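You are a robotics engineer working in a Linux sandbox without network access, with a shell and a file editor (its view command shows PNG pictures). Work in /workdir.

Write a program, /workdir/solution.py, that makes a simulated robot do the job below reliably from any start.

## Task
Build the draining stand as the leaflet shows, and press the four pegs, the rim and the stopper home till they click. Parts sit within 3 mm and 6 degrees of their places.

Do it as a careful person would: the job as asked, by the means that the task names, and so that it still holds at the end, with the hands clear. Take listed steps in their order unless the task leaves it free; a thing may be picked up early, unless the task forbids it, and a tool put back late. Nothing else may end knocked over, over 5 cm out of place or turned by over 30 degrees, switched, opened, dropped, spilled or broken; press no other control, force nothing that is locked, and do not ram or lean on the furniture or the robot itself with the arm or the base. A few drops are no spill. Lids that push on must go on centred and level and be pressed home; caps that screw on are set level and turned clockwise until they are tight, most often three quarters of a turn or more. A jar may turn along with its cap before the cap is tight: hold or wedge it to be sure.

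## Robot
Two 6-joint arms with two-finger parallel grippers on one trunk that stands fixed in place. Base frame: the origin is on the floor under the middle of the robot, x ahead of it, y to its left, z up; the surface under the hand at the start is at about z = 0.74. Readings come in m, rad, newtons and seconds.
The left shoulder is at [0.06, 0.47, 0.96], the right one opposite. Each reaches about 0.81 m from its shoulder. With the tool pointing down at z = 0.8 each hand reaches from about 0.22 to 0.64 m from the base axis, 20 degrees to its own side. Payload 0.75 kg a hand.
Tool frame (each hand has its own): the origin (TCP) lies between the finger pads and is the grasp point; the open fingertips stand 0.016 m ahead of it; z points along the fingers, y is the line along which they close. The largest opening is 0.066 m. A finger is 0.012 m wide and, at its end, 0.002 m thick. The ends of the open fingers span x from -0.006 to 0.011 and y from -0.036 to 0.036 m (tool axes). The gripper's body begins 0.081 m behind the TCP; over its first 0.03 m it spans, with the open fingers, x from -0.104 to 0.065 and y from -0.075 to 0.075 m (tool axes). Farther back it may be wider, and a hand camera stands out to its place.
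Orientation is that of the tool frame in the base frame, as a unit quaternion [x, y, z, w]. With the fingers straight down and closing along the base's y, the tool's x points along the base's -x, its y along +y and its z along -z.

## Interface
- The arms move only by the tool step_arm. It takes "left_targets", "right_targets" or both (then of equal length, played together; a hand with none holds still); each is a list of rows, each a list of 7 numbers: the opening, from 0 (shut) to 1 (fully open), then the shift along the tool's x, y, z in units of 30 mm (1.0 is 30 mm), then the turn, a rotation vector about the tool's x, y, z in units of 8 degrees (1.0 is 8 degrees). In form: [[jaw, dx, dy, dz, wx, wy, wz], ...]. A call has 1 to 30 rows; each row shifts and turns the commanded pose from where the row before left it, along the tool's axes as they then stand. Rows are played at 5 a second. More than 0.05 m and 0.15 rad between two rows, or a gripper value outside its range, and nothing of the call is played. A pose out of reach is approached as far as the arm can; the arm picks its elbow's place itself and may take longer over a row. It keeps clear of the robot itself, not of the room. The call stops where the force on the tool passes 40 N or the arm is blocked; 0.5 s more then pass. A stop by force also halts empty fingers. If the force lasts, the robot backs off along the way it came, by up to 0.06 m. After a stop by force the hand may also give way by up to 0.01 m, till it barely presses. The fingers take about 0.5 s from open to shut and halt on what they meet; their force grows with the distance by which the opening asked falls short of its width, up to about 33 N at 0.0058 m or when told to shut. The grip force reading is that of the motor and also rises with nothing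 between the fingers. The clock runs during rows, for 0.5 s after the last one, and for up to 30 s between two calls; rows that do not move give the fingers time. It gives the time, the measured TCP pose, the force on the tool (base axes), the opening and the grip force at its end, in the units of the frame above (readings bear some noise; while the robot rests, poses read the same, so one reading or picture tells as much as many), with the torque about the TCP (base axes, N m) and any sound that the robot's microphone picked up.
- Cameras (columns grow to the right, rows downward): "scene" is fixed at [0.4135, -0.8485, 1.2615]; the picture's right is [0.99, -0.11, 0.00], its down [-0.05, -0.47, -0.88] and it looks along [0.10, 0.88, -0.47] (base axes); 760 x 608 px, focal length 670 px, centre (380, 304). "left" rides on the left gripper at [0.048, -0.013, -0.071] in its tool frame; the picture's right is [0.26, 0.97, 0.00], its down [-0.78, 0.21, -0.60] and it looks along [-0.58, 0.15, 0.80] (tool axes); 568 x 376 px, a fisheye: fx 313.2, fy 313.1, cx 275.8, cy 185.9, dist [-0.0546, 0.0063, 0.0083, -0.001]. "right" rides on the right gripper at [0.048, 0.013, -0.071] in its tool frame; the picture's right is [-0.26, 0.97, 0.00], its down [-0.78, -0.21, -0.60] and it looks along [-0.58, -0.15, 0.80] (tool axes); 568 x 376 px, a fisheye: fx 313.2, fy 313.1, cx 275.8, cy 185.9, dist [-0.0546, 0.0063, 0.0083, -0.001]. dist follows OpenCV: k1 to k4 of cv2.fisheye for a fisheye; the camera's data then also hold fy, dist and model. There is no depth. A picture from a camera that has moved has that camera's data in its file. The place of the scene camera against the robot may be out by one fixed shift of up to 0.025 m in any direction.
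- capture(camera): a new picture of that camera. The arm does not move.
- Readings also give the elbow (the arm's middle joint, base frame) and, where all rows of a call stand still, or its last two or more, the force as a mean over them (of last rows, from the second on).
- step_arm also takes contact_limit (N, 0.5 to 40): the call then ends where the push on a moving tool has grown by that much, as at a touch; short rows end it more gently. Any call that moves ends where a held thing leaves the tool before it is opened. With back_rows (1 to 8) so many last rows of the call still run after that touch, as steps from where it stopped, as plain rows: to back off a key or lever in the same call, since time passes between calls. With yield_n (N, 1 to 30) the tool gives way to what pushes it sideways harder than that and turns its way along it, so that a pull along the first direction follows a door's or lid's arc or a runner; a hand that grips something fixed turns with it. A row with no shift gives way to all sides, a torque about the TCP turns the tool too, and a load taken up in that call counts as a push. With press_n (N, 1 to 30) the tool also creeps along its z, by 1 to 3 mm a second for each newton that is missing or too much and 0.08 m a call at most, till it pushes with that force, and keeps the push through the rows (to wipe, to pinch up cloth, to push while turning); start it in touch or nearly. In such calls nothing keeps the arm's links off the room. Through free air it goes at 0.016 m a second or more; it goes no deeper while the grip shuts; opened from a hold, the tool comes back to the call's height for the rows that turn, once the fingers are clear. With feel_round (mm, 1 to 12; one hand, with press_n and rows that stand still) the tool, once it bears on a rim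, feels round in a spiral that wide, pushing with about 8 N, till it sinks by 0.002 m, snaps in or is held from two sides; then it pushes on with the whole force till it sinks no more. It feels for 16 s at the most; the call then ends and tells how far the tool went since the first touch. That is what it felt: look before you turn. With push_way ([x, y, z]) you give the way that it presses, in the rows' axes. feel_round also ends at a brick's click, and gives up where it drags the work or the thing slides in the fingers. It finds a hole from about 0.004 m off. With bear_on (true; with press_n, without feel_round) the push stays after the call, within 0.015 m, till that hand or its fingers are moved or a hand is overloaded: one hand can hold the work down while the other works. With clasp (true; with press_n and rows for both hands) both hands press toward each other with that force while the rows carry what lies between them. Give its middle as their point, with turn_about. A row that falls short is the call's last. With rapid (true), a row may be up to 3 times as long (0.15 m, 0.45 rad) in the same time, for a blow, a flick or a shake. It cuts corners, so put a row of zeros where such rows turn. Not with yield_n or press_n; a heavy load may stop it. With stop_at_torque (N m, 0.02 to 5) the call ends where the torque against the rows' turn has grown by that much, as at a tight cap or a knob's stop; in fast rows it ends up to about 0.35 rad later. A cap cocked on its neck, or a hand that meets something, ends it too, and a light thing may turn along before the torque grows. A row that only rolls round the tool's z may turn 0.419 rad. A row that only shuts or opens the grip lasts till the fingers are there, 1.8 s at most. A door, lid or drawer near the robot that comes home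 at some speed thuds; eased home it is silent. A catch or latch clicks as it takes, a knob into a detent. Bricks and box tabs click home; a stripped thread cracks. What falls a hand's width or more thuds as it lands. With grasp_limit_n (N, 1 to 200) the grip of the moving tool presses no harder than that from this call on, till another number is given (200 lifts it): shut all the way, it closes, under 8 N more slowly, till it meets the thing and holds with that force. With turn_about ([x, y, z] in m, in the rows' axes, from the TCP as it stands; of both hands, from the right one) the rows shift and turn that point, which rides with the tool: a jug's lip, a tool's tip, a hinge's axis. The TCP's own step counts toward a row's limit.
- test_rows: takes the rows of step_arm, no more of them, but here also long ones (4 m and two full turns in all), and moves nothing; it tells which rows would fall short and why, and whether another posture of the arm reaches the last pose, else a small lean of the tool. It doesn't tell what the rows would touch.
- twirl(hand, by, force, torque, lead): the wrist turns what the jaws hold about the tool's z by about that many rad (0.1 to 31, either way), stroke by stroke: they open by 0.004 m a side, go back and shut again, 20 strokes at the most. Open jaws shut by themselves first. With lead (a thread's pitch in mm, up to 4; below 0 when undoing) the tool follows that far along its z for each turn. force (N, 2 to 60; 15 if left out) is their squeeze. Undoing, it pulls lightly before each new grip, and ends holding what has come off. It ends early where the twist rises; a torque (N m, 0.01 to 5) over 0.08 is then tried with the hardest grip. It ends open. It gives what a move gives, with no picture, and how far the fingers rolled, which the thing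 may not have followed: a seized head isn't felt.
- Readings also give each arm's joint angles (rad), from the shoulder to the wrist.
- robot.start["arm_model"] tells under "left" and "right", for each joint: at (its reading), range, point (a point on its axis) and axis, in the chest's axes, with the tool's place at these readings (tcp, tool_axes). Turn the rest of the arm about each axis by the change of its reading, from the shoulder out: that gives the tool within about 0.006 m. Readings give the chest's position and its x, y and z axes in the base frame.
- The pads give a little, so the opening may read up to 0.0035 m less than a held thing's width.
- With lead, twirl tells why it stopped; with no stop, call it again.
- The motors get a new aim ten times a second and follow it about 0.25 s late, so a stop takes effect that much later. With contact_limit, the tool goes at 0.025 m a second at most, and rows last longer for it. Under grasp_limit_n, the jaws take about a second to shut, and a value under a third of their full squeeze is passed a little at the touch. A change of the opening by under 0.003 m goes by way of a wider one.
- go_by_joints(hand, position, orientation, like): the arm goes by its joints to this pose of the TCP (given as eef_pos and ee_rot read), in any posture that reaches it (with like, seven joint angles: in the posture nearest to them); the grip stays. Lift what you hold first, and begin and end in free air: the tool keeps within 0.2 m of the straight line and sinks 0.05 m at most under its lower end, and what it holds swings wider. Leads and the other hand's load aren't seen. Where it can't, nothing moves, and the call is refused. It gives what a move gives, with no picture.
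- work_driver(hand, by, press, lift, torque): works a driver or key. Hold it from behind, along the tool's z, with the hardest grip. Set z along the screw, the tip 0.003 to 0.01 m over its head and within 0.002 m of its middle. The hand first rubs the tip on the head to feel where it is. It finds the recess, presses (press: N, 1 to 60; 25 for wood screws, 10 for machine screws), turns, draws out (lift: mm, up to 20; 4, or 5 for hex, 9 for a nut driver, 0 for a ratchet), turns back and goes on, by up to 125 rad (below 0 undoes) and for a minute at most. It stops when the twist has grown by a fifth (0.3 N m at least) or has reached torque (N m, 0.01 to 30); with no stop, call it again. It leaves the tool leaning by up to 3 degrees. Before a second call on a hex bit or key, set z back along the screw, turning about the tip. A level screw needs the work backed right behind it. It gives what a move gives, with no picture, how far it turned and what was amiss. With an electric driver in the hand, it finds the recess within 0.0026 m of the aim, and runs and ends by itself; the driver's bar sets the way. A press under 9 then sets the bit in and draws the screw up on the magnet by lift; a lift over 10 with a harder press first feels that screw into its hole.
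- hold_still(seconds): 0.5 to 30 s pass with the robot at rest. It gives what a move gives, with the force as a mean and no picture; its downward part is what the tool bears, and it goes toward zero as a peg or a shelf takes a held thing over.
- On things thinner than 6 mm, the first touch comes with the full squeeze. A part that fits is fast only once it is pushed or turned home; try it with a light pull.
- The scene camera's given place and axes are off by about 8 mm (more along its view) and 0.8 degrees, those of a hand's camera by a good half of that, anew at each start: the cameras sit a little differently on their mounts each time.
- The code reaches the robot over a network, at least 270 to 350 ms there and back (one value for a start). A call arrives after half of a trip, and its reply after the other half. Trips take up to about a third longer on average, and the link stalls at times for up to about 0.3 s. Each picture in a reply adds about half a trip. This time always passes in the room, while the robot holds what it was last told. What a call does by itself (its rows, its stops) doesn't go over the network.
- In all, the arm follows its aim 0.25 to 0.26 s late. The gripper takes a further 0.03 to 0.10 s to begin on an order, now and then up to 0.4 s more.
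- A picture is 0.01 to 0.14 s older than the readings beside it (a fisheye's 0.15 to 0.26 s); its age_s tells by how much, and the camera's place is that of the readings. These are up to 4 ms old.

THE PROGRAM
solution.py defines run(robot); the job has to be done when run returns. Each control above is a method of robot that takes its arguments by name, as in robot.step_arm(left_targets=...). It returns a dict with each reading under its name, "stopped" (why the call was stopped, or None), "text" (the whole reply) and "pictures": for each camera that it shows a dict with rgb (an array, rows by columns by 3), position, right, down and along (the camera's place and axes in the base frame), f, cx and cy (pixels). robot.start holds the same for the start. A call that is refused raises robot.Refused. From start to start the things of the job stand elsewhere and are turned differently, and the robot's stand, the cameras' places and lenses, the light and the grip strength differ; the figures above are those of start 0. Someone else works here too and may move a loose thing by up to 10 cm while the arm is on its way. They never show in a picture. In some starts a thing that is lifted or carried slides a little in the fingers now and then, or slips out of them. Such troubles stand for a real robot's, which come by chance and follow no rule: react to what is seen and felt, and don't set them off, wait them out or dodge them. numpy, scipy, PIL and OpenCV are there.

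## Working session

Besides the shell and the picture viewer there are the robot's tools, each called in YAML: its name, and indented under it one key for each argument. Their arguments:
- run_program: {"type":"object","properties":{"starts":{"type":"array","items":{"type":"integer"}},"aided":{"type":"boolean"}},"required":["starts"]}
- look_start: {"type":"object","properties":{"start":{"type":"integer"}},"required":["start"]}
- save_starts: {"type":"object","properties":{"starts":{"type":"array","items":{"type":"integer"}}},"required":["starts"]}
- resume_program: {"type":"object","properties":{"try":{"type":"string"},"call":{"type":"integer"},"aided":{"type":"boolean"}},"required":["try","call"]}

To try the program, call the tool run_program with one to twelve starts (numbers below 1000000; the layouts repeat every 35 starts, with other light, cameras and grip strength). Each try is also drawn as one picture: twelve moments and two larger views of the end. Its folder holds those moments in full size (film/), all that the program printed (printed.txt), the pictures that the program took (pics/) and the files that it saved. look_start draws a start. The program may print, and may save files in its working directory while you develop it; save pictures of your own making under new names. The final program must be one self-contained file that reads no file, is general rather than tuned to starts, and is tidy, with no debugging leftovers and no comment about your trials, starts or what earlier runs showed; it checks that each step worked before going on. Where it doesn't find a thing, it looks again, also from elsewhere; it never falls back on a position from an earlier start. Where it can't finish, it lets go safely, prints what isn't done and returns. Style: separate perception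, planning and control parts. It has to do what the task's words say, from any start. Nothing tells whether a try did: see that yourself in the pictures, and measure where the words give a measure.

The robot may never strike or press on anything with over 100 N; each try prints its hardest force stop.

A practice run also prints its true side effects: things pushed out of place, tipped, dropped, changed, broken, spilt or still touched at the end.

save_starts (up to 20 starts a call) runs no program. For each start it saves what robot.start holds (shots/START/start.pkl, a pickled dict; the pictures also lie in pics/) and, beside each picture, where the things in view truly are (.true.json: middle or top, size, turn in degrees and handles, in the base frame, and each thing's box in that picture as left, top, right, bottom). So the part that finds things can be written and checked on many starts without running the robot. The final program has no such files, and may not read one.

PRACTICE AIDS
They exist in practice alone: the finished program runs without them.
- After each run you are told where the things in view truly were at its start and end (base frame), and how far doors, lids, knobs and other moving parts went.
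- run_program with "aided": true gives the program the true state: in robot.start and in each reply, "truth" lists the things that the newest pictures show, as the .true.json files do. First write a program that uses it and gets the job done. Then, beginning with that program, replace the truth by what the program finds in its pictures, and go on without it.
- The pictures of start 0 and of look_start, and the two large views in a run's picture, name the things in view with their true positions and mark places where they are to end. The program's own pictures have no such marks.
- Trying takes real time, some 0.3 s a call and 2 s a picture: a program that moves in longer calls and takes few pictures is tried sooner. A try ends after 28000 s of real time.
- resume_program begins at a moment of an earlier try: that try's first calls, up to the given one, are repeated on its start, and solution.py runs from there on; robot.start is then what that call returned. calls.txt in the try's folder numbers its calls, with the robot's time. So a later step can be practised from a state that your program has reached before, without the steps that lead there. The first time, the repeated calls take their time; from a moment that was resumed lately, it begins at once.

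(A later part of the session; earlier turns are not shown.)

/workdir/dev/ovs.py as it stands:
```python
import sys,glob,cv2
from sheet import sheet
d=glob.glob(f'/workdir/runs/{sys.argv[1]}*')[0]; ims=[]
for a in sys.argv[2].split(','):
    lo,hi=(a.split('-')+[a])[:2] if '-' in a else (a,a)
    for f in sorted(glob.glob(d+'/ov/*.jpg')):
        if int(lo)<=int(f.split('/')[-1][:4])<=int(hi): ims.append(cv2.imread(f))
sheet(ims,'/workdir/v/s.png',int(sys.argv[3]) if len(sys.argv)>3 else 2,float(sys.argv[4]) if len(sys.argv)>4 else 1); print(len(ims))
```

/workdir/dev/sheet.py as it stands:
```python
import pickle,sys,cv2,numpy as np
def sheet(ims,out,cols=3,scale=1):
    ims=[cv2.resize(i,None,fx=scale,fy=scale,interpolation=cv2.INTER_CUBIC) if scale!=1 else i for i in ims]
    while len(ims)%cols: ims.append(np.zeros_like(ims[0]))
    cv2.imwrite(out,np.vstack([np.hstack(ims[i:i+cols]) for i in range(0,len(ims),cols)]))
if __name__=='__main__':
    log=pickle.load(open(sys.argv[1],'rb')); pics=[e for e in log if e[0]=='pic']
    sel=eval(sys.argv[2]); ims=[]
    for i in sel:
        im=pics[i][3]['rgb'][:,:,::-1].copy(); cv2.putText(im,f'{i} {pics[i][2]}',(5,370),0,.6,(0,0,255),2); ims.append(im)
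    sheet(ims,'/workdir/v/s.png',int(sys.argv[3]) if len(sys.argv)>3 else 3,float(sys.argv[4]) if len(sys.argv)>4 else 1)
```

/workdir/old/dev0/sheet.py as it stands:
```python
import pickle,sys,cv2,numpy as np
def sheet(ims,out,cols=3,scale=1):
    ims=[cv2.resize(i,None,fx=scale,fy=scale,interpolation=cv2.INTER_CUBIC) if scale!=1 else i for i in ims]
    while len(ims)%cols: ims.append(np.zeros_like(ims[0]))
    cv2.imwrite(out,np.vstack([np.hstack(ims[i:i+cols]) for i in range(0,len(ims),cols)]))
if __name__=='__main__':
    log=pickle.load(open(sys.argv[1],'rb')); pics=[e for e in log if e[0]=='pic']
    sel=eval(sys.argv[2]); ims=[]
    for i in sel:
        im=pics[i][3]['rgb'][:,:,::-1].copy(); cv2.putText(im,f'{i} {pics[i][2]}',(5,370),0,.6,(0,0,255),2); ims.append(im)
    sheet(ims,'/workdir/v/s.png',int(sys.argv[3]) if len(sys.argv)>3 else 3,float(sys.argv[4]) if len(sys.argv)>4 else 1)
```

View /workdir/v/s.png

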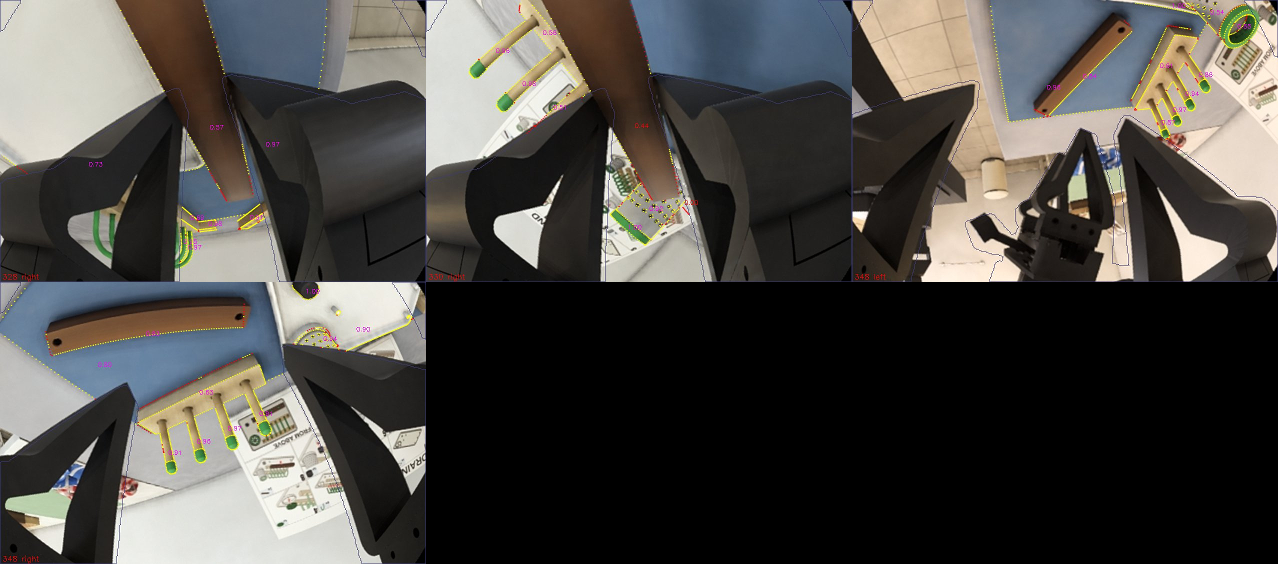

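```bash
cd /workdir; sed -n 175,348p src/h_finding.py; cd dev; python ovs.py 024_start176 306-323 3 0.5
```

```text
    local = carry(inverse(scene.mat.pose), (x, y, 0))
    beyond = np.abs(local[:2]) - MAT.shape.high[:2]
    shift, yaw = (9 * MM, 12 * DEG) if kind is SLEEVE else (4 * MM, 4 * DEG if shape.size > 0.06 else 12 * DEG)
    flat = [level for level, possible in ((MAT_TOP, on_mat > 0.3), (TABLE_TOP, on_mat < 0.2)) if possible]
    options = [(resting(shape, rotation, x, y, level), lying_flat(shift, yaw, 0.2 * MM, 0.2 * DEG), 1.0) for level in flat]
    if 0 < on_mat < 0.75:
        axis = int(np.argmax(beyond))
        hinge = np.cross(EZ, scene.mat.pose[:3, axis] * np.sign(local[axis]))
        reach = np.ptp(shape.skin @ rotation.T @ np.cross(hinge, EZ))
        for share in (0.95, 0.5):
            tilt = np.arctan2(MAT_TOP - TABLE_TOP, share * reach)
            place = resting(shape, turn(hinge * tilt) @ rotation, x, y, TABLE_TOP)
            options.append((place, lying_flat(shift, yaw, 1.5 * MM, 0.3 * tilt), 0.9 if beyond.max() > -4 * MM else 0.75))
    return options


def hidden(bodies, eye, points, grown):
    """Which points lie behind some bodies."""
    behind = np.zeros(len(points), bool)
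    for shape, place in bodies:
        behind[~behind] = shape.hides(carry(inverse(place), eye), carry(inverse(place), points[~behind]), grown)
    return behind


def strays(scene, view, shape):
    """For each pixel: 1 where it has a shape's colour and nothing known accounts for that, 0 where something does, else -1."""
    picture = view.picture
    coloured = (np.max([view.coloured(colour) for colour in shape.colours], axis=0) > 0.5) & (picture.blocked == 0)
    rows, columns = np.nonzero(cv2.dilate(coloured.astype(np.uint8), np.ones((3, 3))))
    ends = picture.on_level(np.c_[columns, rows], TABLE_TOP)
    alike = [body for body in scene.bodies() if body[0].colours & shape.colours] + scene.surroundings()
    image = np.full(coloured.shape, -1, np.float32)
    image[rows, columns] = (carry(inverse(scene.mat.pose), ends)[:, 0] > TABLE_FRONT) & ~hidden(alike, picture.pose[:3, 3], ends, 2.5 * MM)
    return image


class Cloud:
    """Where in the space over the table several views agree on stray colours of a shape."""

    def __init__(self, scene, views, shape):
        x0, x1, y0, y1 = WORK_AREA + np.repeat(scene.mat.pose[:2, 3], 2)
        self.corner = np.array([x0, y0, TABLE_TOP + CELL / 2])
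        size = (np.array([x1 - x0, y1 - y0, 0.13]) / CELL).astype(int)
        images, votes = [strays(scene, view, shape) for view in views], np.zeros(size, np.uint8)
        for view, image in zip(views, images):
            pixels = 2 * np.argwhere(image[::2, ::2] > 0)[:, ::-1]
            for layer in range(size[2]):
                cells = np.rint((view.picture.on_level(pixels, self.corner[2] + layer * CELL) - self.corner) / CELL).astype(int)
                votes[tuple(cells[np.all((cells >= 0) & (cells < size), axis=1)].T)] += 1
        cells = np.argwhere(votes >= 2)
        self.points, total, count = self.corner + cells * CELL, np.zeros(len(cells)), 1
        for view, image in zip(views, images):
            pixels = view.picture.project(self.points)
            told = view.picture.open_at(pixels)
            told[told] = ~hidden(scene.bodies(), view.picture.pose[:3, 3], self.points[told], 0)
            column, row = np.rint(pixels * told[:, None]).astype(int).T
            total, count = total + told * image[row, column], count + told * np.abs(image[row, column])
        self.strengths, evidence = np.maximum(total / count, 0), np.zeros(size, np.float32)
        evidence[tuple(cells.T)] = self.strengths
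        self.blurred = {blur: ndimage.gaussian_filter(evidence, blur) for blur in (0.5, 1.5)}

    def at(self, points, blur):
        return ndimage.map_coordinates(self.blurred[blur], np.moveaxis((points - self.corner) / CELL, -1, 0), order=1)


def fallen_guesses(scene, kind, views):
    """Poses in which a fallen thing may lie, on whatever it has landed; the search anneals from many attitudes at once."""
    shape, cloud, random = kind.shape, Cloud(scene, views, kind.shape), np.random.default_rng(0)
    if cloud.strengths.max(initial=0) < 0.4:
        return []
    skin = random.choice(shape.skin, 50)
    inner, outer = (skin + depth * shape.outward(skin) - shape.middle for depth in (-2 * MM, 7 * MM))
    tilts = np.arange(0, min(angle_between(kind.rests[-1][:, 2], EZ) + 46 * DEG, 181 * DEG), 45 * DEG)
    attitudes = np.array([about_z(yaw * DEG) @ about_x(tilt) for tilt in tilts for yaw in range(0, 360, 30)])
    turns = np.repeat(attitudes[:, None], 200, axis=1)
    anchors = random.choice(cloud.points, turns.shape[:2], p=cloud.strengths ** 3 / np.sum(cloud.strengths ** 3))
    middles = anchors - np.einsum("aijk,aik->aij", turns, random.choice(inner, turns.shape[:2]))
    each = np.arange(len(attitudes))[:, None]
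    for spread in 0.72 ** np.arange(9):
        filled, around = (cloud.at(middles[:, :, None] + probes @ np.swapaxes(turns, 2, 3), 1.5 if spread > 0.3 else 0.5).mean(axis=2)
                          for probes in (inner, outer[::2]))
        straying = np.linalg.norm(turns - attitudes[:, None], axis=(2, 3)) / np.sqrt(2)
        scores = (filled - 0.4 * around) / (1 + 0.5 * straying ** 2)
        order = np.argsort(-scores, axis=1)[:, np.arange(100) % 5]
        best = scores.max(axis=1), turns[each, order][:, 0], middles[each, order][:, 0]
        noise = random.standard_normal(order.shape + (6,)) * spread * (np.arange(100) >= 5)[:, None]
        turns = Rotation.from_rotvec(0.25 * noise[..., 3:].reshape(-1, 3)).as_matrix().reshape(order.shape + (3, 3)) @ turns[each, order]
        middles = middles[each, order] + 0.2 * shape.size * noise[..., :3]
    places = pose(best[2] - best[1] @ shape.middle, best[1])
    scores = best[0] * [1 - 0.15 * ramp(unrest(kind, place), 0, 30 * DEG) for place in places]
    chosen = []
    for k in np.argsort(-scores)[:np.sum(scores > 0.7 * scores.max())]:
        if len(chosen) < 16 and not any(same_pose(kind, places[k], other) for other in chosen):
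            chosen.append(places[k])
    return [(place, scatter(3 * MM, min(6 * MM / shape.size, 14 * DEG)), 0.97) for place in chosen]


def unrest(kind, place):
    """By what angle a pose differs from the ways in which a thing lies on a level surface."""
    return min(abs(angle_between(place[:3, 2], EZ) - angle_between(rest[:, 2], EZ)) for rest in kind.rests)


def same_pose(kind, a, b):
    """Whether two poses of a thing are about alike."""
    limit = min(8 * MM / kind.shape.size, 20 * DEG)
    return norm(carry(a, kind.shape.middle) - carry(b, kind.shape.middle)) < 6 * MM and angle_between(a[:3, 2], b[:3, 2]) < limit \
        and (kind.round or abs(a[:3, 0] @ b[:3, 0]) > np.cos(limit))


def trial(scene, thing, place, covariance, views):
    """Fits a guess to several views in turn: the pose that comes of it, and the share and the number of its edges that are found."""
    others, covariance = scene.bodies(*scene.riders(thing)), thing.play(covariance, place=place) + thing.spin(place, 7 * DEG)
    for view in views[:3]:
        fit = align(view.picture, thing.shape, place, covariance + FIT_NOISE, others, view.blobs)
        if fit and fit.agreement > 0.25:
            softened = np.linalg.solve(np.eye(6) + fit.information @ VIEW_NOISE, fit.information)
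            place, covariance = fit.pose, np.linalg.inv(np.linalg.inv(covariance + FIT_NOISE) + 0.3 * softened)
    fits = [fit for fit in (refine(view.picture, thing.shape, place, place, VIEW_NOISE, others, (3, 2)) for view in views) if fit]
    return place, sum(fit.agreement * fit.share for fit in fits) / (sum(fit.share for fit in fits) + 0.15), tally(fits)[0]


def best_views(scene, thing, place, views, count):
    def worth(view):
        return shown_edges(view.picture, thing.shape, place, scene.bodies(*scene.riders(thing)))[1] / norm(view.picture.pose[:3, 3] - place[:3, 3])
    return sorted(views, key=worth, reverse=True)[:count]


def best_guess(scene, thing, candidates, views):
    """The score, the fitted pose and the covariance of the candidate that the views bear out best."""
    best, most = (0.0, None, None), 0.0
    for place, covariance, liking in candidates:
        chosen = best_views(scene, thing, place, views, 4)
        fitted, agreement, found = trial(scene, thing, place, covariance, chosen)
        hook('trial', scene, thing, place, fitted, agreement * liking, chosen)  # DEV
        if agreement * liking * found ** 0.35 > most and not scene.taken(thing, fitted):
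            best, most = (agreement * liking, fitted, covariance), agreement * liking * found ** 0.35
    return best


def toppling_way(before, middle):
    """Where the axis of a thing is likely to point after a fall from a pose: as it did, or else with its upper end ahead."""
    return before[:3, 2] + 0.5 * before[2, 2] * unit((middle - before[:3, 3]) * (1, 1, 0))


def find_loose(scene, thing, views, least, further=()):
    """Looks for a lost thing in some views, anywhere on the table and at some further guesses; it must score the least to be found."""
    score, place, covariance = best_guess(scene, thing, [*further, *guesses(scene, thing.kind, views)], views)
    if score > least:
        before = thing.pose
        thing.expect(place, thing.play(np.minimum(covariance, scatter(2 * MM, 3 * DEG)), place=place) + thing.spin(place, 2 * DEG), scene.mat)
        thing.toppled |= bool(abs(place[2, 2]) < 0.9)
        if thing.kind is SLEEVE and place[:3, 2] @ toppling_way(before, thing.middle) < 0:
            thing.turn_over()
    hook('found', scene, thing, score)  # DEV
    return thing.found


def find_fallen(scene, thing, views, least, hints):
    """Looks for a lost thing on the table, on other things and at some likely poses."""
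    likely = [(place, scatter(3 * MM, 4 * DEG), 1.0) for place in hints]
    return find_loose(scene, thing, views, least, likely + fallen_guesses(scene, thing.kind, views))


def find_carrier(scene, thing, views):
    """Looks for the base or a holder anywhere on the table, and moves the parts on it along; tells whether it was found."""
    candidates = [(thing.pose, lying_flat(5 * MM, 2 * DEG), 1.0)]
    for place, _, _ in guesses(scene, thing.kind, views, scene.riders(thing)):
        yaw = yaw_of(thing.pose) + wrap(yaw_of(place) - yaw_of(thing.pose), np.pi)
        candidates.append((flat_pose(*place[:2, 3], scene.level(place[:3, 3]), yaw), lying_flat(8 * MM, 4 * DEG), 1.0))
    score, place, _ = best_guess(scene, thing, candidates, views)
    if score > 0.4:
        scene.shake(scene.riders(thing), lying_flat(2 * MM, 1 * DEG), place @ inverse(thing.pose))
    hook('found', scene, thing, score)  # DEV
    return score > 0.4
5
```

View /workdir/v/s.png

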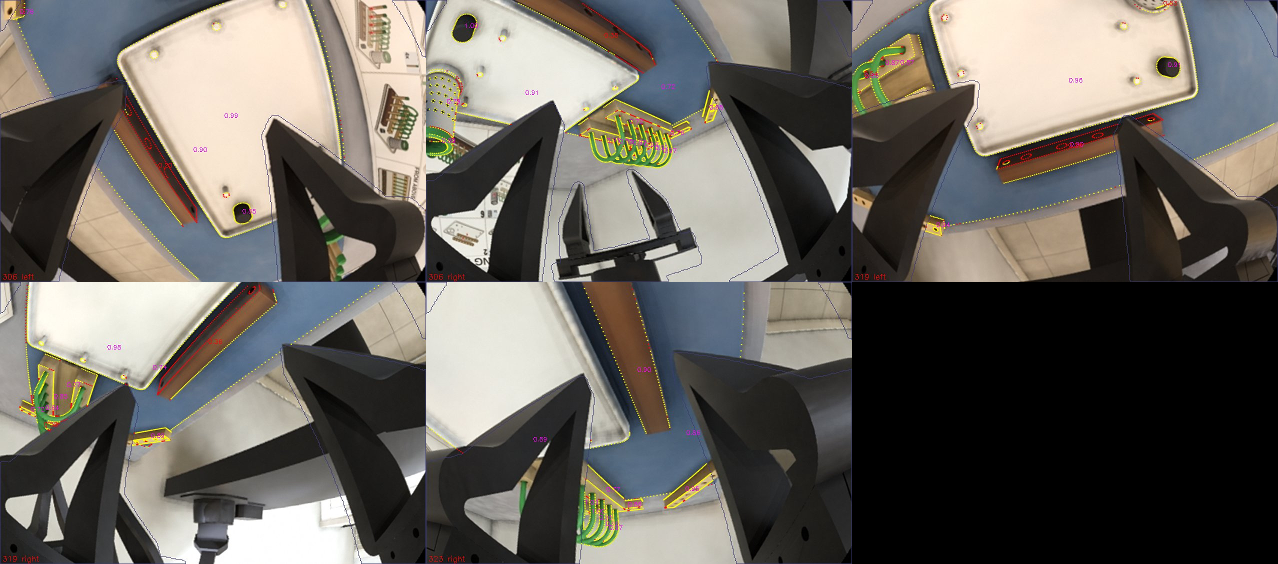

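```bash
cd /workdir; f(){ grep -v "watch\|aligned\|pecked" runs/024_start$1/say.txt | awk -v a=$2 -v b=$3 '$1>=a && $1<=b' | cut -c1-150; }; echo == 175; f 175 285 369 | head -48; echo == 181; f 181 120 166; f 181 500 617 | tail -22
```

```text
== 175
285    settle [-0.12  0.12 -0.16 -0.73  0.1   0.  ]
287    press 3: miss 0.48 h 0.6 tilt 0.1  F [-2.3  2.6 12.2] gap 27.5
291    left True False rel [-33.9  -61.68   6.84]: miss 0.34 h 0.1 tilt 0.2 r0.92 l0.86 
291 == checkpoint peg real 1137 cpu 127
291  grip peg right cost 1.3 (0, 0, 91) lean 45 gap 31
295    settle [ 0.57  0.25 -0.18]
296    gripped 12.4 of 13.8
298    held 0.93 gap 12.4
299 INJECT drop of peg at row 4/18
301 SETBACK the peg slipped out of the fingers
315    found peg 0.9 [566.09   3.38 758.75] T90
315  direct None staged inf
315 base shift [-0.  0.  0.]
315  grip peg left cost 1.4 (0, 0, 91) lean 40 gap 31
320    settle [-1.37 -2.62  7.38]
321    settle [-1.27 -2.71  7.35]
322    settle [-1.08 -2.71  7.24]
322 SETBACK the fingers do not get down beside the peg
323  direct None staged inf
323 base shift [-0.  0.  0.]
323  grip peg left cost 1.4 (0, 0, 91) lean 40 gap 31
327    settle [-0.78 -3.42  7.91]
328    settle [-1.04 -3.73  7.69]
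329    settle [-0.55 -3.84  7.57]
329 SETBACK the fingers do not get down beside the peg
330  direct None staged inf
330 base shift [-0.  0.  0.]
330  grip peg left cost 1.4 (0, 0, 91) lean 40 gap 31
334    settle [ 7.14 -1.25 17.78]
335    settle [ 7.23 -1.36 17.76]
336    settle [ 7.23 -1.27 17.73]
336 SETBACK the fingers do not get down beside the peg
337  direct None staged inf
337 base shift [-0.  0.  0.]
337  grip peg left cost 1.4 (0, 0, 91) lean 40 gap 31
341    settle [-0.81 -1.41  7.38]
342    settle [-0.56 -1.48  7.37]
343    settle [-0.04 -1.58  7.27]
343 SETBACK the fingers do not get down beside the peg
344  direct None staged inf
344 base shift [-0.  0.  0.]
344  grip peg left cost 1.4 (0, 0, 91) lean 40 gap 31
348    settle [ 0.47 -0.2   7.56]
349    settle [ 0.77 -0.33  7.38]
350    settle [ 1.2  -0.63  7.46]
350 SETBACK the fingers do not get down beside the peg
351  direct None staged inf
351 base shift [-0.  0.  0.]
== 181
125    found sleeve 0.8 [ 634.39 -162.61  778.68] T1
125  grip sleeve right cost 0.7 (0, 0, 72) lean 30 gap 66
131 SETBACK the sleeve is not where it was
143    found sleeve 0.72 [ 634.55 -264.77  782.23] T0
143  grip sleeve right cost 0.7 (0, 0, 72) lean 30 gap 66
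147    settle [ 0.76 -0.67  1.22]
148    gripped 55.4 of 57
150    held 0.70 gap 55.4
152 SETBACK the sleeve slipped out of the fingers
166    found sleeve 0.69 [614.29 -43.55 767.01] T89
166  direct None staged inf
166 base shift [-0.  0.  0.]
166 SETBACK no hand can get at the sleeve
166  direct None staged inf
166 base shift [-0.  0.  0.]
166 SETBACK no hand can get at the sleeve
166 == checkpoint sleeve real 712 cpu 108
166 GIVEN UP
503    found peg 0.34 [450.28 545.29 748.81] T99
537    found peg 0.32 [450.31 545.25 748.79] T99
537 SETBACK the peg cannot be found
543    found peg 0.0 [450.33 545.22 748.8 ] T99
549    found peg 0.0 [450.29 545.28 748.79] T99
583    found peg 0.33 [450.31 545.3  748.77] T99
617    found peg 0.28 [450.36 545.28 748.75] T99
617 SETBACK the peg cannot be found
617 == checkpoint peg real 2403 cpu 361
617 GIVEN UP
```

```bash
cd /workdir/dev; python ovs.py 024_start175 315-340 3 0.5; cp ../v/s.png ../v/s1.png; grep -v "watch\|aligned\|pecked" ../runs/024_start181/say.txt | awk '$1>=440 && $1<=503' | cut -c1-150; python ovs.py 024_start181 470-503 3 0.5
```

```text
6
448    found peg 0.74 [449.24 545.23 747.75] T98
448  direct None staged 2.5625378243767276
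448  aside peg to [290.62 163.05 758.9 ] yaw 150
448  grip peg left cost 1.0 (0, 0, 15) lean 9 gap 29
454    settle [ 0.01  0.23 -1.32]
455    gripped 0.1 of 12
455 SETBACK the grip on the peg is 0 mm wide
463    found peg 0.0 [450.2  545.23 748.84] T99
469    found peg 0.01 [450.23 545.23 748.84] T99
503    found peg 0.34 [450.28 545.29 748.81] T99
2
```

View /workdir/v/s1.png

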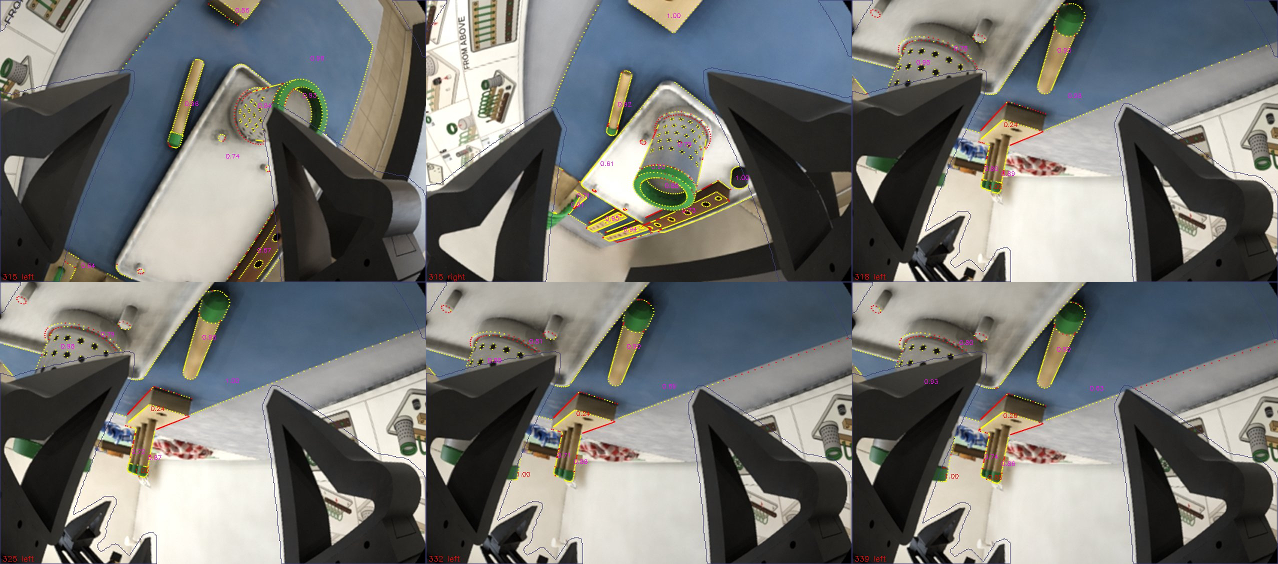

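View /workdir/v/s.png

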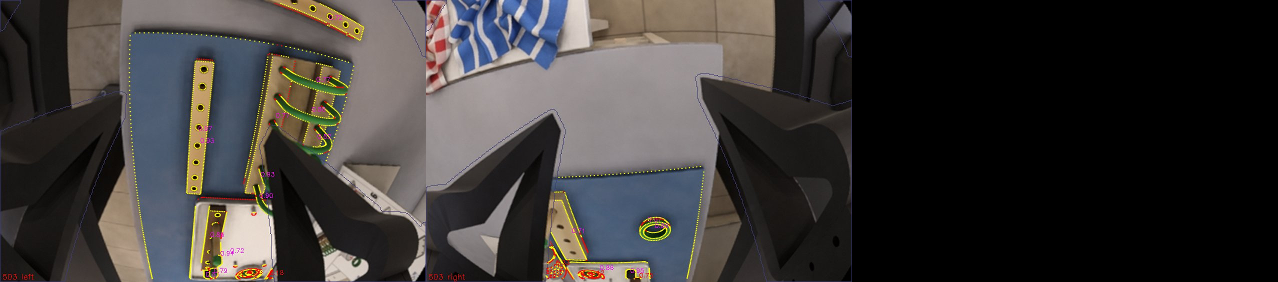

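```bash
cd /workdir; ls; wc -l src/*; cat solution.py
```

```text
dev
leaf.py
mk.py
mont.py
old
pics
runs
shots
solution.py
src
start0
tr.py
v
      0 src/__pycache__
    130 src/a_geometry.py
    290 src/b_shapes.py
    262 src/c_parts.py
    147 src/d_camera.py
    178 src/e_fitting.py
     62 src/f_kinematics.py
    458 src/g_scene.py
    348 src/h_finding.py
    246 src/i_planning.py
    436 src/j_grasping.py
    214 src/k_control.py
    584 src/l_job.py
   3355 total
import sys; sys.path[:0]=['/workdir/dev','/workdir/src']
import live, jobs
def run(robot):
    live.go(robot, job=jobs.mixed)wc: src/__pycache__: Is a directory
```

```bash
cd /workdir; cat src/k_control.py
```

```text
from j_grasping import *  # DEV
# ======================================================================================
# Control, part 1: moving a soft arm with friction to where it is truly wanted.
# ======================================================================================

STIFFNESS = np.array([60, 110, 165, 15, 37, 10.0])      # N m per rad
JITTER = scatter(0.35 * MM, 2.5e-3)                     # of the motors' aim
ROW_SHIFT, ROW_TURN = 0.03, 8 * DEG                     # the units of a row
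MAX_SHIFT, MAX_TURN, MAX_ROWS = 0.047, 0.14, 30


class Setback(Exception):
    """A step did not go as planned."""


class DeadEnd(Setback):
    """A setback that is unlikely to go away with another try."""


class Trail:
    """A Kalman filter over how far each joint trails its aim, and over the error with which that aim is reckoned here.

    The rows of its terms are friction, more friction under load, sag under load, and what changes from place to place.
    """

    USUAL = np.array([(2.5, 10, 4.5, 1, 2.3, 1), (0, 16, 2, 0, 0, 0), (0, -34, -4, 0, -5, 0), (0, 0, 0, 0, 0, 0)]) * 1e-3
    SPREAD = np.array([(1.2, 3, 2, 0.7, 1, 0.7), (0, 3, 1, 0, 0, 0), (0, 8, 6, 8, 6, 0), (1, 2, 1.5, 1.2, 1.2, 1.2)]) * 1e-3
    LOCAL, AIM = slice(18, 24), slice(24, 30)

    def __init__(self, arm):
        self.arm, self.terms = arm, self.USUAL.copy()
        self.covariance = np.diag(np.r_[self.SPREAD.ravel() ** 2, np.zeros(6)])
        self.doubt_aim(8 * MM, 12e-3)

    def doubt_aim(self, shift, angle):
        self.covariance[self.AIM], self.covariance[:, self.AIM] = 0, 0
        to_origin = lever(self.arm.tool()[:3, 3], np.zeros(3))
        self.covariance[self.AIM, self.AIM] = to_origin @ scatter(shift, angle) @ to_origin.T

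    def factors(self, joints, heading):
        load = self.arm.loads(joints)
        return np.stack(np.broadcast_arrays(heading, heading * np.abs(load), load, 1), axis=-2)

    def lead(self, joints, heading):
        """By how much the aims must lead postures whose joints head one way (1), the other (-1) or nowhere (0)."""
        return np.sum(self.factors(joints, heading) * self.terms, axis=-2)

    def wander(self, travel):
        keep = np.exp(-travel / SLACK_RANGE)
        self.terms[3] *= keep
        self.covariance[self.LOCAL] *= keep
        self.covariance[:, self.LOCAL] *= keep
        self.covariance[self.LOCAL, self.LOCAL] += np.diag(self.SPREAD[3] ** 2) * (1 - keep ** 2)

    def learn(self, aim, heading):
        """Learns from where the joints came to rest behind an aim; returns the motion that corrects the reckoned aim."""
        joints, chain, moved = self.arm.joints, self.arm.chain, np.abs(heading) > 0.99
        to_joints = np.linalg.inv(chain.jacobian(joints))
        rows = np.hstack([*map(np.diag, self.factors(joints, heading)), to_joints @ lever(np.zeros(3), chain.forward(joints)[:3, 3])])[moved]
        noise = (to_joints @ JITTER @ to_joints.T + 1e-6 * np.eye(6))[moved][:, moved]
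        excess, spread = (aim - joints - self.lead(joints, heading))[moved], rows @ self.covariance @ rows.T
        oddness = excess @ np.linalg.solve(spread + noise, excess) / max(len(excess), 1)
        gain = self.covariance @ rows.T @ np.linalg.inv(spread + noise * (1 + (oddness / 3) ** 2))
        change = gain @ excess
        self.covariance -= gain @ rows @ self.covariance
        self.terms += change[:24].reshape(4, 6)
        if oddness > 5:
            self.covariance[self.AIM, self.AIM] *= 2
        hook('trail', self, oddness, chain.jacobian(joints) @ (aim - joints - self.lead(joints, heading)))  # DEV
        return nudged(np.eye(4), -change[self.AIM])


class Ear:
    """Keeps in mind whether a click has been heard."""

    def __init__(self):
        self.clicked = False

    def listen(self, reply):
        self.clicked |= any(line.startswith("heard") and ("snap" in line or "click" in line) for line in reply["text"].splitlines())
        if 'heard' in reply: hook('say', f'   heard {reply["heard"]}')  # DEV
        return reply


class Hand:
    """Drives one arm, and keeps track of the aim that the robot holds for it."""

    def __init__(self, robot, scene, arm, ear):
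        self.robot, self.scene, self.arm, self.ear = robot, scene, arm, ear
        self.aim, self.jaw, self.trail = arm.told_tool(robot.start), 1.0, Trail(arm)
        self.reply, self.width = robot.start, 0.0

    def read(self, reply):
        self.reply = self.ear.listen(reply)
        for arm in self.scene.arms:
            arm.move_to(arm.chain.backward(arm.told_tool(reply)))
            arm.gap = float(reply[arm.name + "_finger_gap"])

    def rows_to(self, aims, jaws):
        rows, last = [], self.aim
        for aim, jaw in zip(aims, jaws):
            step = difference(aim, last)
            count = int(max(norm(step[:3]) / MAX_SHIFT, norm(step[3:]) / MAX_TURN)) + 1
            for between in [nudged(last, step * k / count) for k in range(1, count + 1)]:
                local = inverse(last) @ between
                rows.append(([float(jaw), *map(float, local[:3, 3] / ROW_SHIFT), *map(float, turn_of(local[:3, :3]) / ROW_TURN)], between))
                last = between
        return rows

    def play(self, aims, jaws):
        """Sends aims, as the robot reckons poses, one to a row."""
        rows = self.rows_to(aims, jaws)
        for first in range(0, len(rows), MAX_ROWS):
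            chunk = rows[first:first + MAX_ROWS]
            try:
                self.read(self.robot.step_arm(**{self.arm.name + "_targets": [row for row, _ in chunk]}))
            except self.robot.Refused as refusal:
                raise Setback(f"a move of the {self.arm.name} arm was refused: {refusal}") from None
            self.aim, self.jaw = chunk[-1][1], chunk[-1][0][0]
            stopped, held = self.reply["stopped"], self.scene.held(self.arm)
            if stopped:
                self.aim = self.unloaded_aim()
                self.trail.doubt_aim(4 * MM, 10e-3)
            if held and (self.arm.gap < 0.5 * self.width or "left the tool" in (stopped or "")):
                held.lose()
                raise Setback(f"the {held.kind.name} slipped out of the fingers")
            if stopped:
                raise Setback(f"the {self.arm.name} arm was {stopped}")

    def follow(self, postures, gap=None, push=None, last_gap=None):
        """Goes through postures, leading each joint by its friction.

        The fingers take the one gap before the move and the other at its end. It ends with the motors
        relaxed or, given a push (N), bearing down with about that.
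        """
        chain, trail, start = self.arm.chain, self.trail, self.arm.joints
        trail.wander(norm(postures[-1] - start))
        heading = np.clip(np.diff(np.vstack([start, postures]), axis=0) / 0.6e-3, -1, 1)
        aims = postures + trail.lead(postures, heading)
        if push is None:
            ending = [aims[-1], aims[-1], postures[-1] + trail.lead(postures[-1], heading[-1] * (0.3, 0.3, 0.3, 1, 1, 1))]
        else:
            jacobian = chain.jacobian(postures[-1])
            sinking = np.clip(np.linalg.solve(jacobian, np.r_[-EZ, 0, 0, 0]) / 0.4, -1, 1)
            edge = postures[-1] + trail.lead(postures[-1], sinking)
            ending = [edge - share * push * jacobian[2] / STIFFNESS for share in (0.6, 1, 1)]
        jaw = self.jaw if gap is None else gap / OPENING
        poses = [self.aim] * int(jaw != self.jaw) + list(chain.forward(np.vstack([aims, ending])))
        self.play(poses, [jaw] * (len(poses) - 2) + [jaw if last_gap is None else last_gap / OPENING] * 2)
        if push is None:
            self.aim = trail.learn(aims[-1], heading[-1]) @ self.aim

    def travel(self, goal, gap=None):
        """Goes through free air to a posture, slowly where there is little room; the fingers have a gap when it is there."""
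        legs = route(Room(self.scene, self.arm, min(self.arm.gap, gap or OPENING)), goal)
        if legs is None:
            raise Setback(f"the {self.arm.name} arm has no free way")
        postures = []
        for line, clearance in legs:
            pace = np.clip(1.3 * np.minimum(clearance[:-1], clearance[1:]), 12 * MM, 45 * MM)
            steps = np.maximum(sweep_length(self.arm, line[:-1], line[1:]) / pace, np.abs(np.diff(line, axis=0)).max(axis=1) / 0.13)
            clock = np.r_[0, np.cumsum(steps)]
            ticks = np.linspace(0, clock[-1], int(clock[-1]) + 2)[1:]
            ticks = np.r_[ticks[:-1], clock[-1] - 0.2 * ticks[0], clock[-1]]
            postures.append(np.array([np.interp(ticks, clock, column) for column in line.T]).T)
        self.follow(np.vstack(postures or [goal]), gap if gap and gap < self.arm.gap - 2 * MM else None, last_gap=gap)

    def glide(self, goal, spacing=12 * MM, **options):
        """Takes the tool straight to a true pose."""
        postures = straight_line(self.arm, self.arm.tool(), goal, spacing)
        if np.isnan(postures).any() or np.abs(np.diff(np.vstack([self.arm.joints, postures]), axis=0)).max() > 0.5:
            raise Setback(f"the {self.arm.name} arm cannot reach along a straight way")
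        self.follow(postures, **options)

    def settle(self, goal, tolerance, point=np.zeros(3), tries=3, **options):
        """Glides to a true pose, and corrects until a point that rides on the tool is near enough to its place."""
        for _ in range(tries):
            self.glide(goal, 9 * MM, **options)
            miss = carry(self.arm.tool(), point) - carry(goal, point)
            hook('say', f'   settle {miss.reshape(-1) * 1e3}')  # DEV
            if np.linalg.norm(miss * (1, 1, 0.6), axis=-1).max() < tolerance:
                break
        return miss

    def widest(self, joints, gap):
        """The full opening if there is room to open that far at a posture, else the given gap."""
        rooms = [Room(self.scene, self.arm, wider) for wider in np.linspace(gap, OPENING, 4)[1:]]
        return OPENING if min(room.clearance(joints[None])[0] for room in rooms) > 4 * MM else gap

    def rise(self, height):
        """Goes straight up, or as nearly so as the arm reaches; empty fingers take their best way out and open wide if they have room."""
        goal = raised(self.arm, self.arm.joints, height, EZ if self.scene.held(self.arm) else way_out(Room(self.scene, self.arm)))
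        if goal is None:
            raise Setback(f"the {self.arm.name} arm cannot rise")
        self.glide(self.arm.tool(goal), 9 * MM, last_gap=self.widest(goal, self.jaw * OPENING) if self.jaw else None)

    def shut(self):
        self.play([self.aim] * 2, [0, 0])
        self.width = self.arm.gap

    def relax(self):
        """Takes the load off the motors where the hand is."""
        self.play([self.unloaded_aim()] * 2, [self.jaw] * 2)

    def open(self, gap):
        """Relaxes, and then opens the fingers."""
        self.play([self.unloaded_aim()] * 4, [self.jaw] * 2 + [gap / OPENING] * 2)

    def unloaded_aim(self):
        return self.arm.chain.forward(self.arm.joints + self.trail.lead(self.arm.joints, 0))

    def snap(self):
        """A view from where the hand is."""
        return self.scene.view(self.arm, self.ear.listen(self.robot.capture(camera=self.arm.name))["pictures"][self.arm.name])
```

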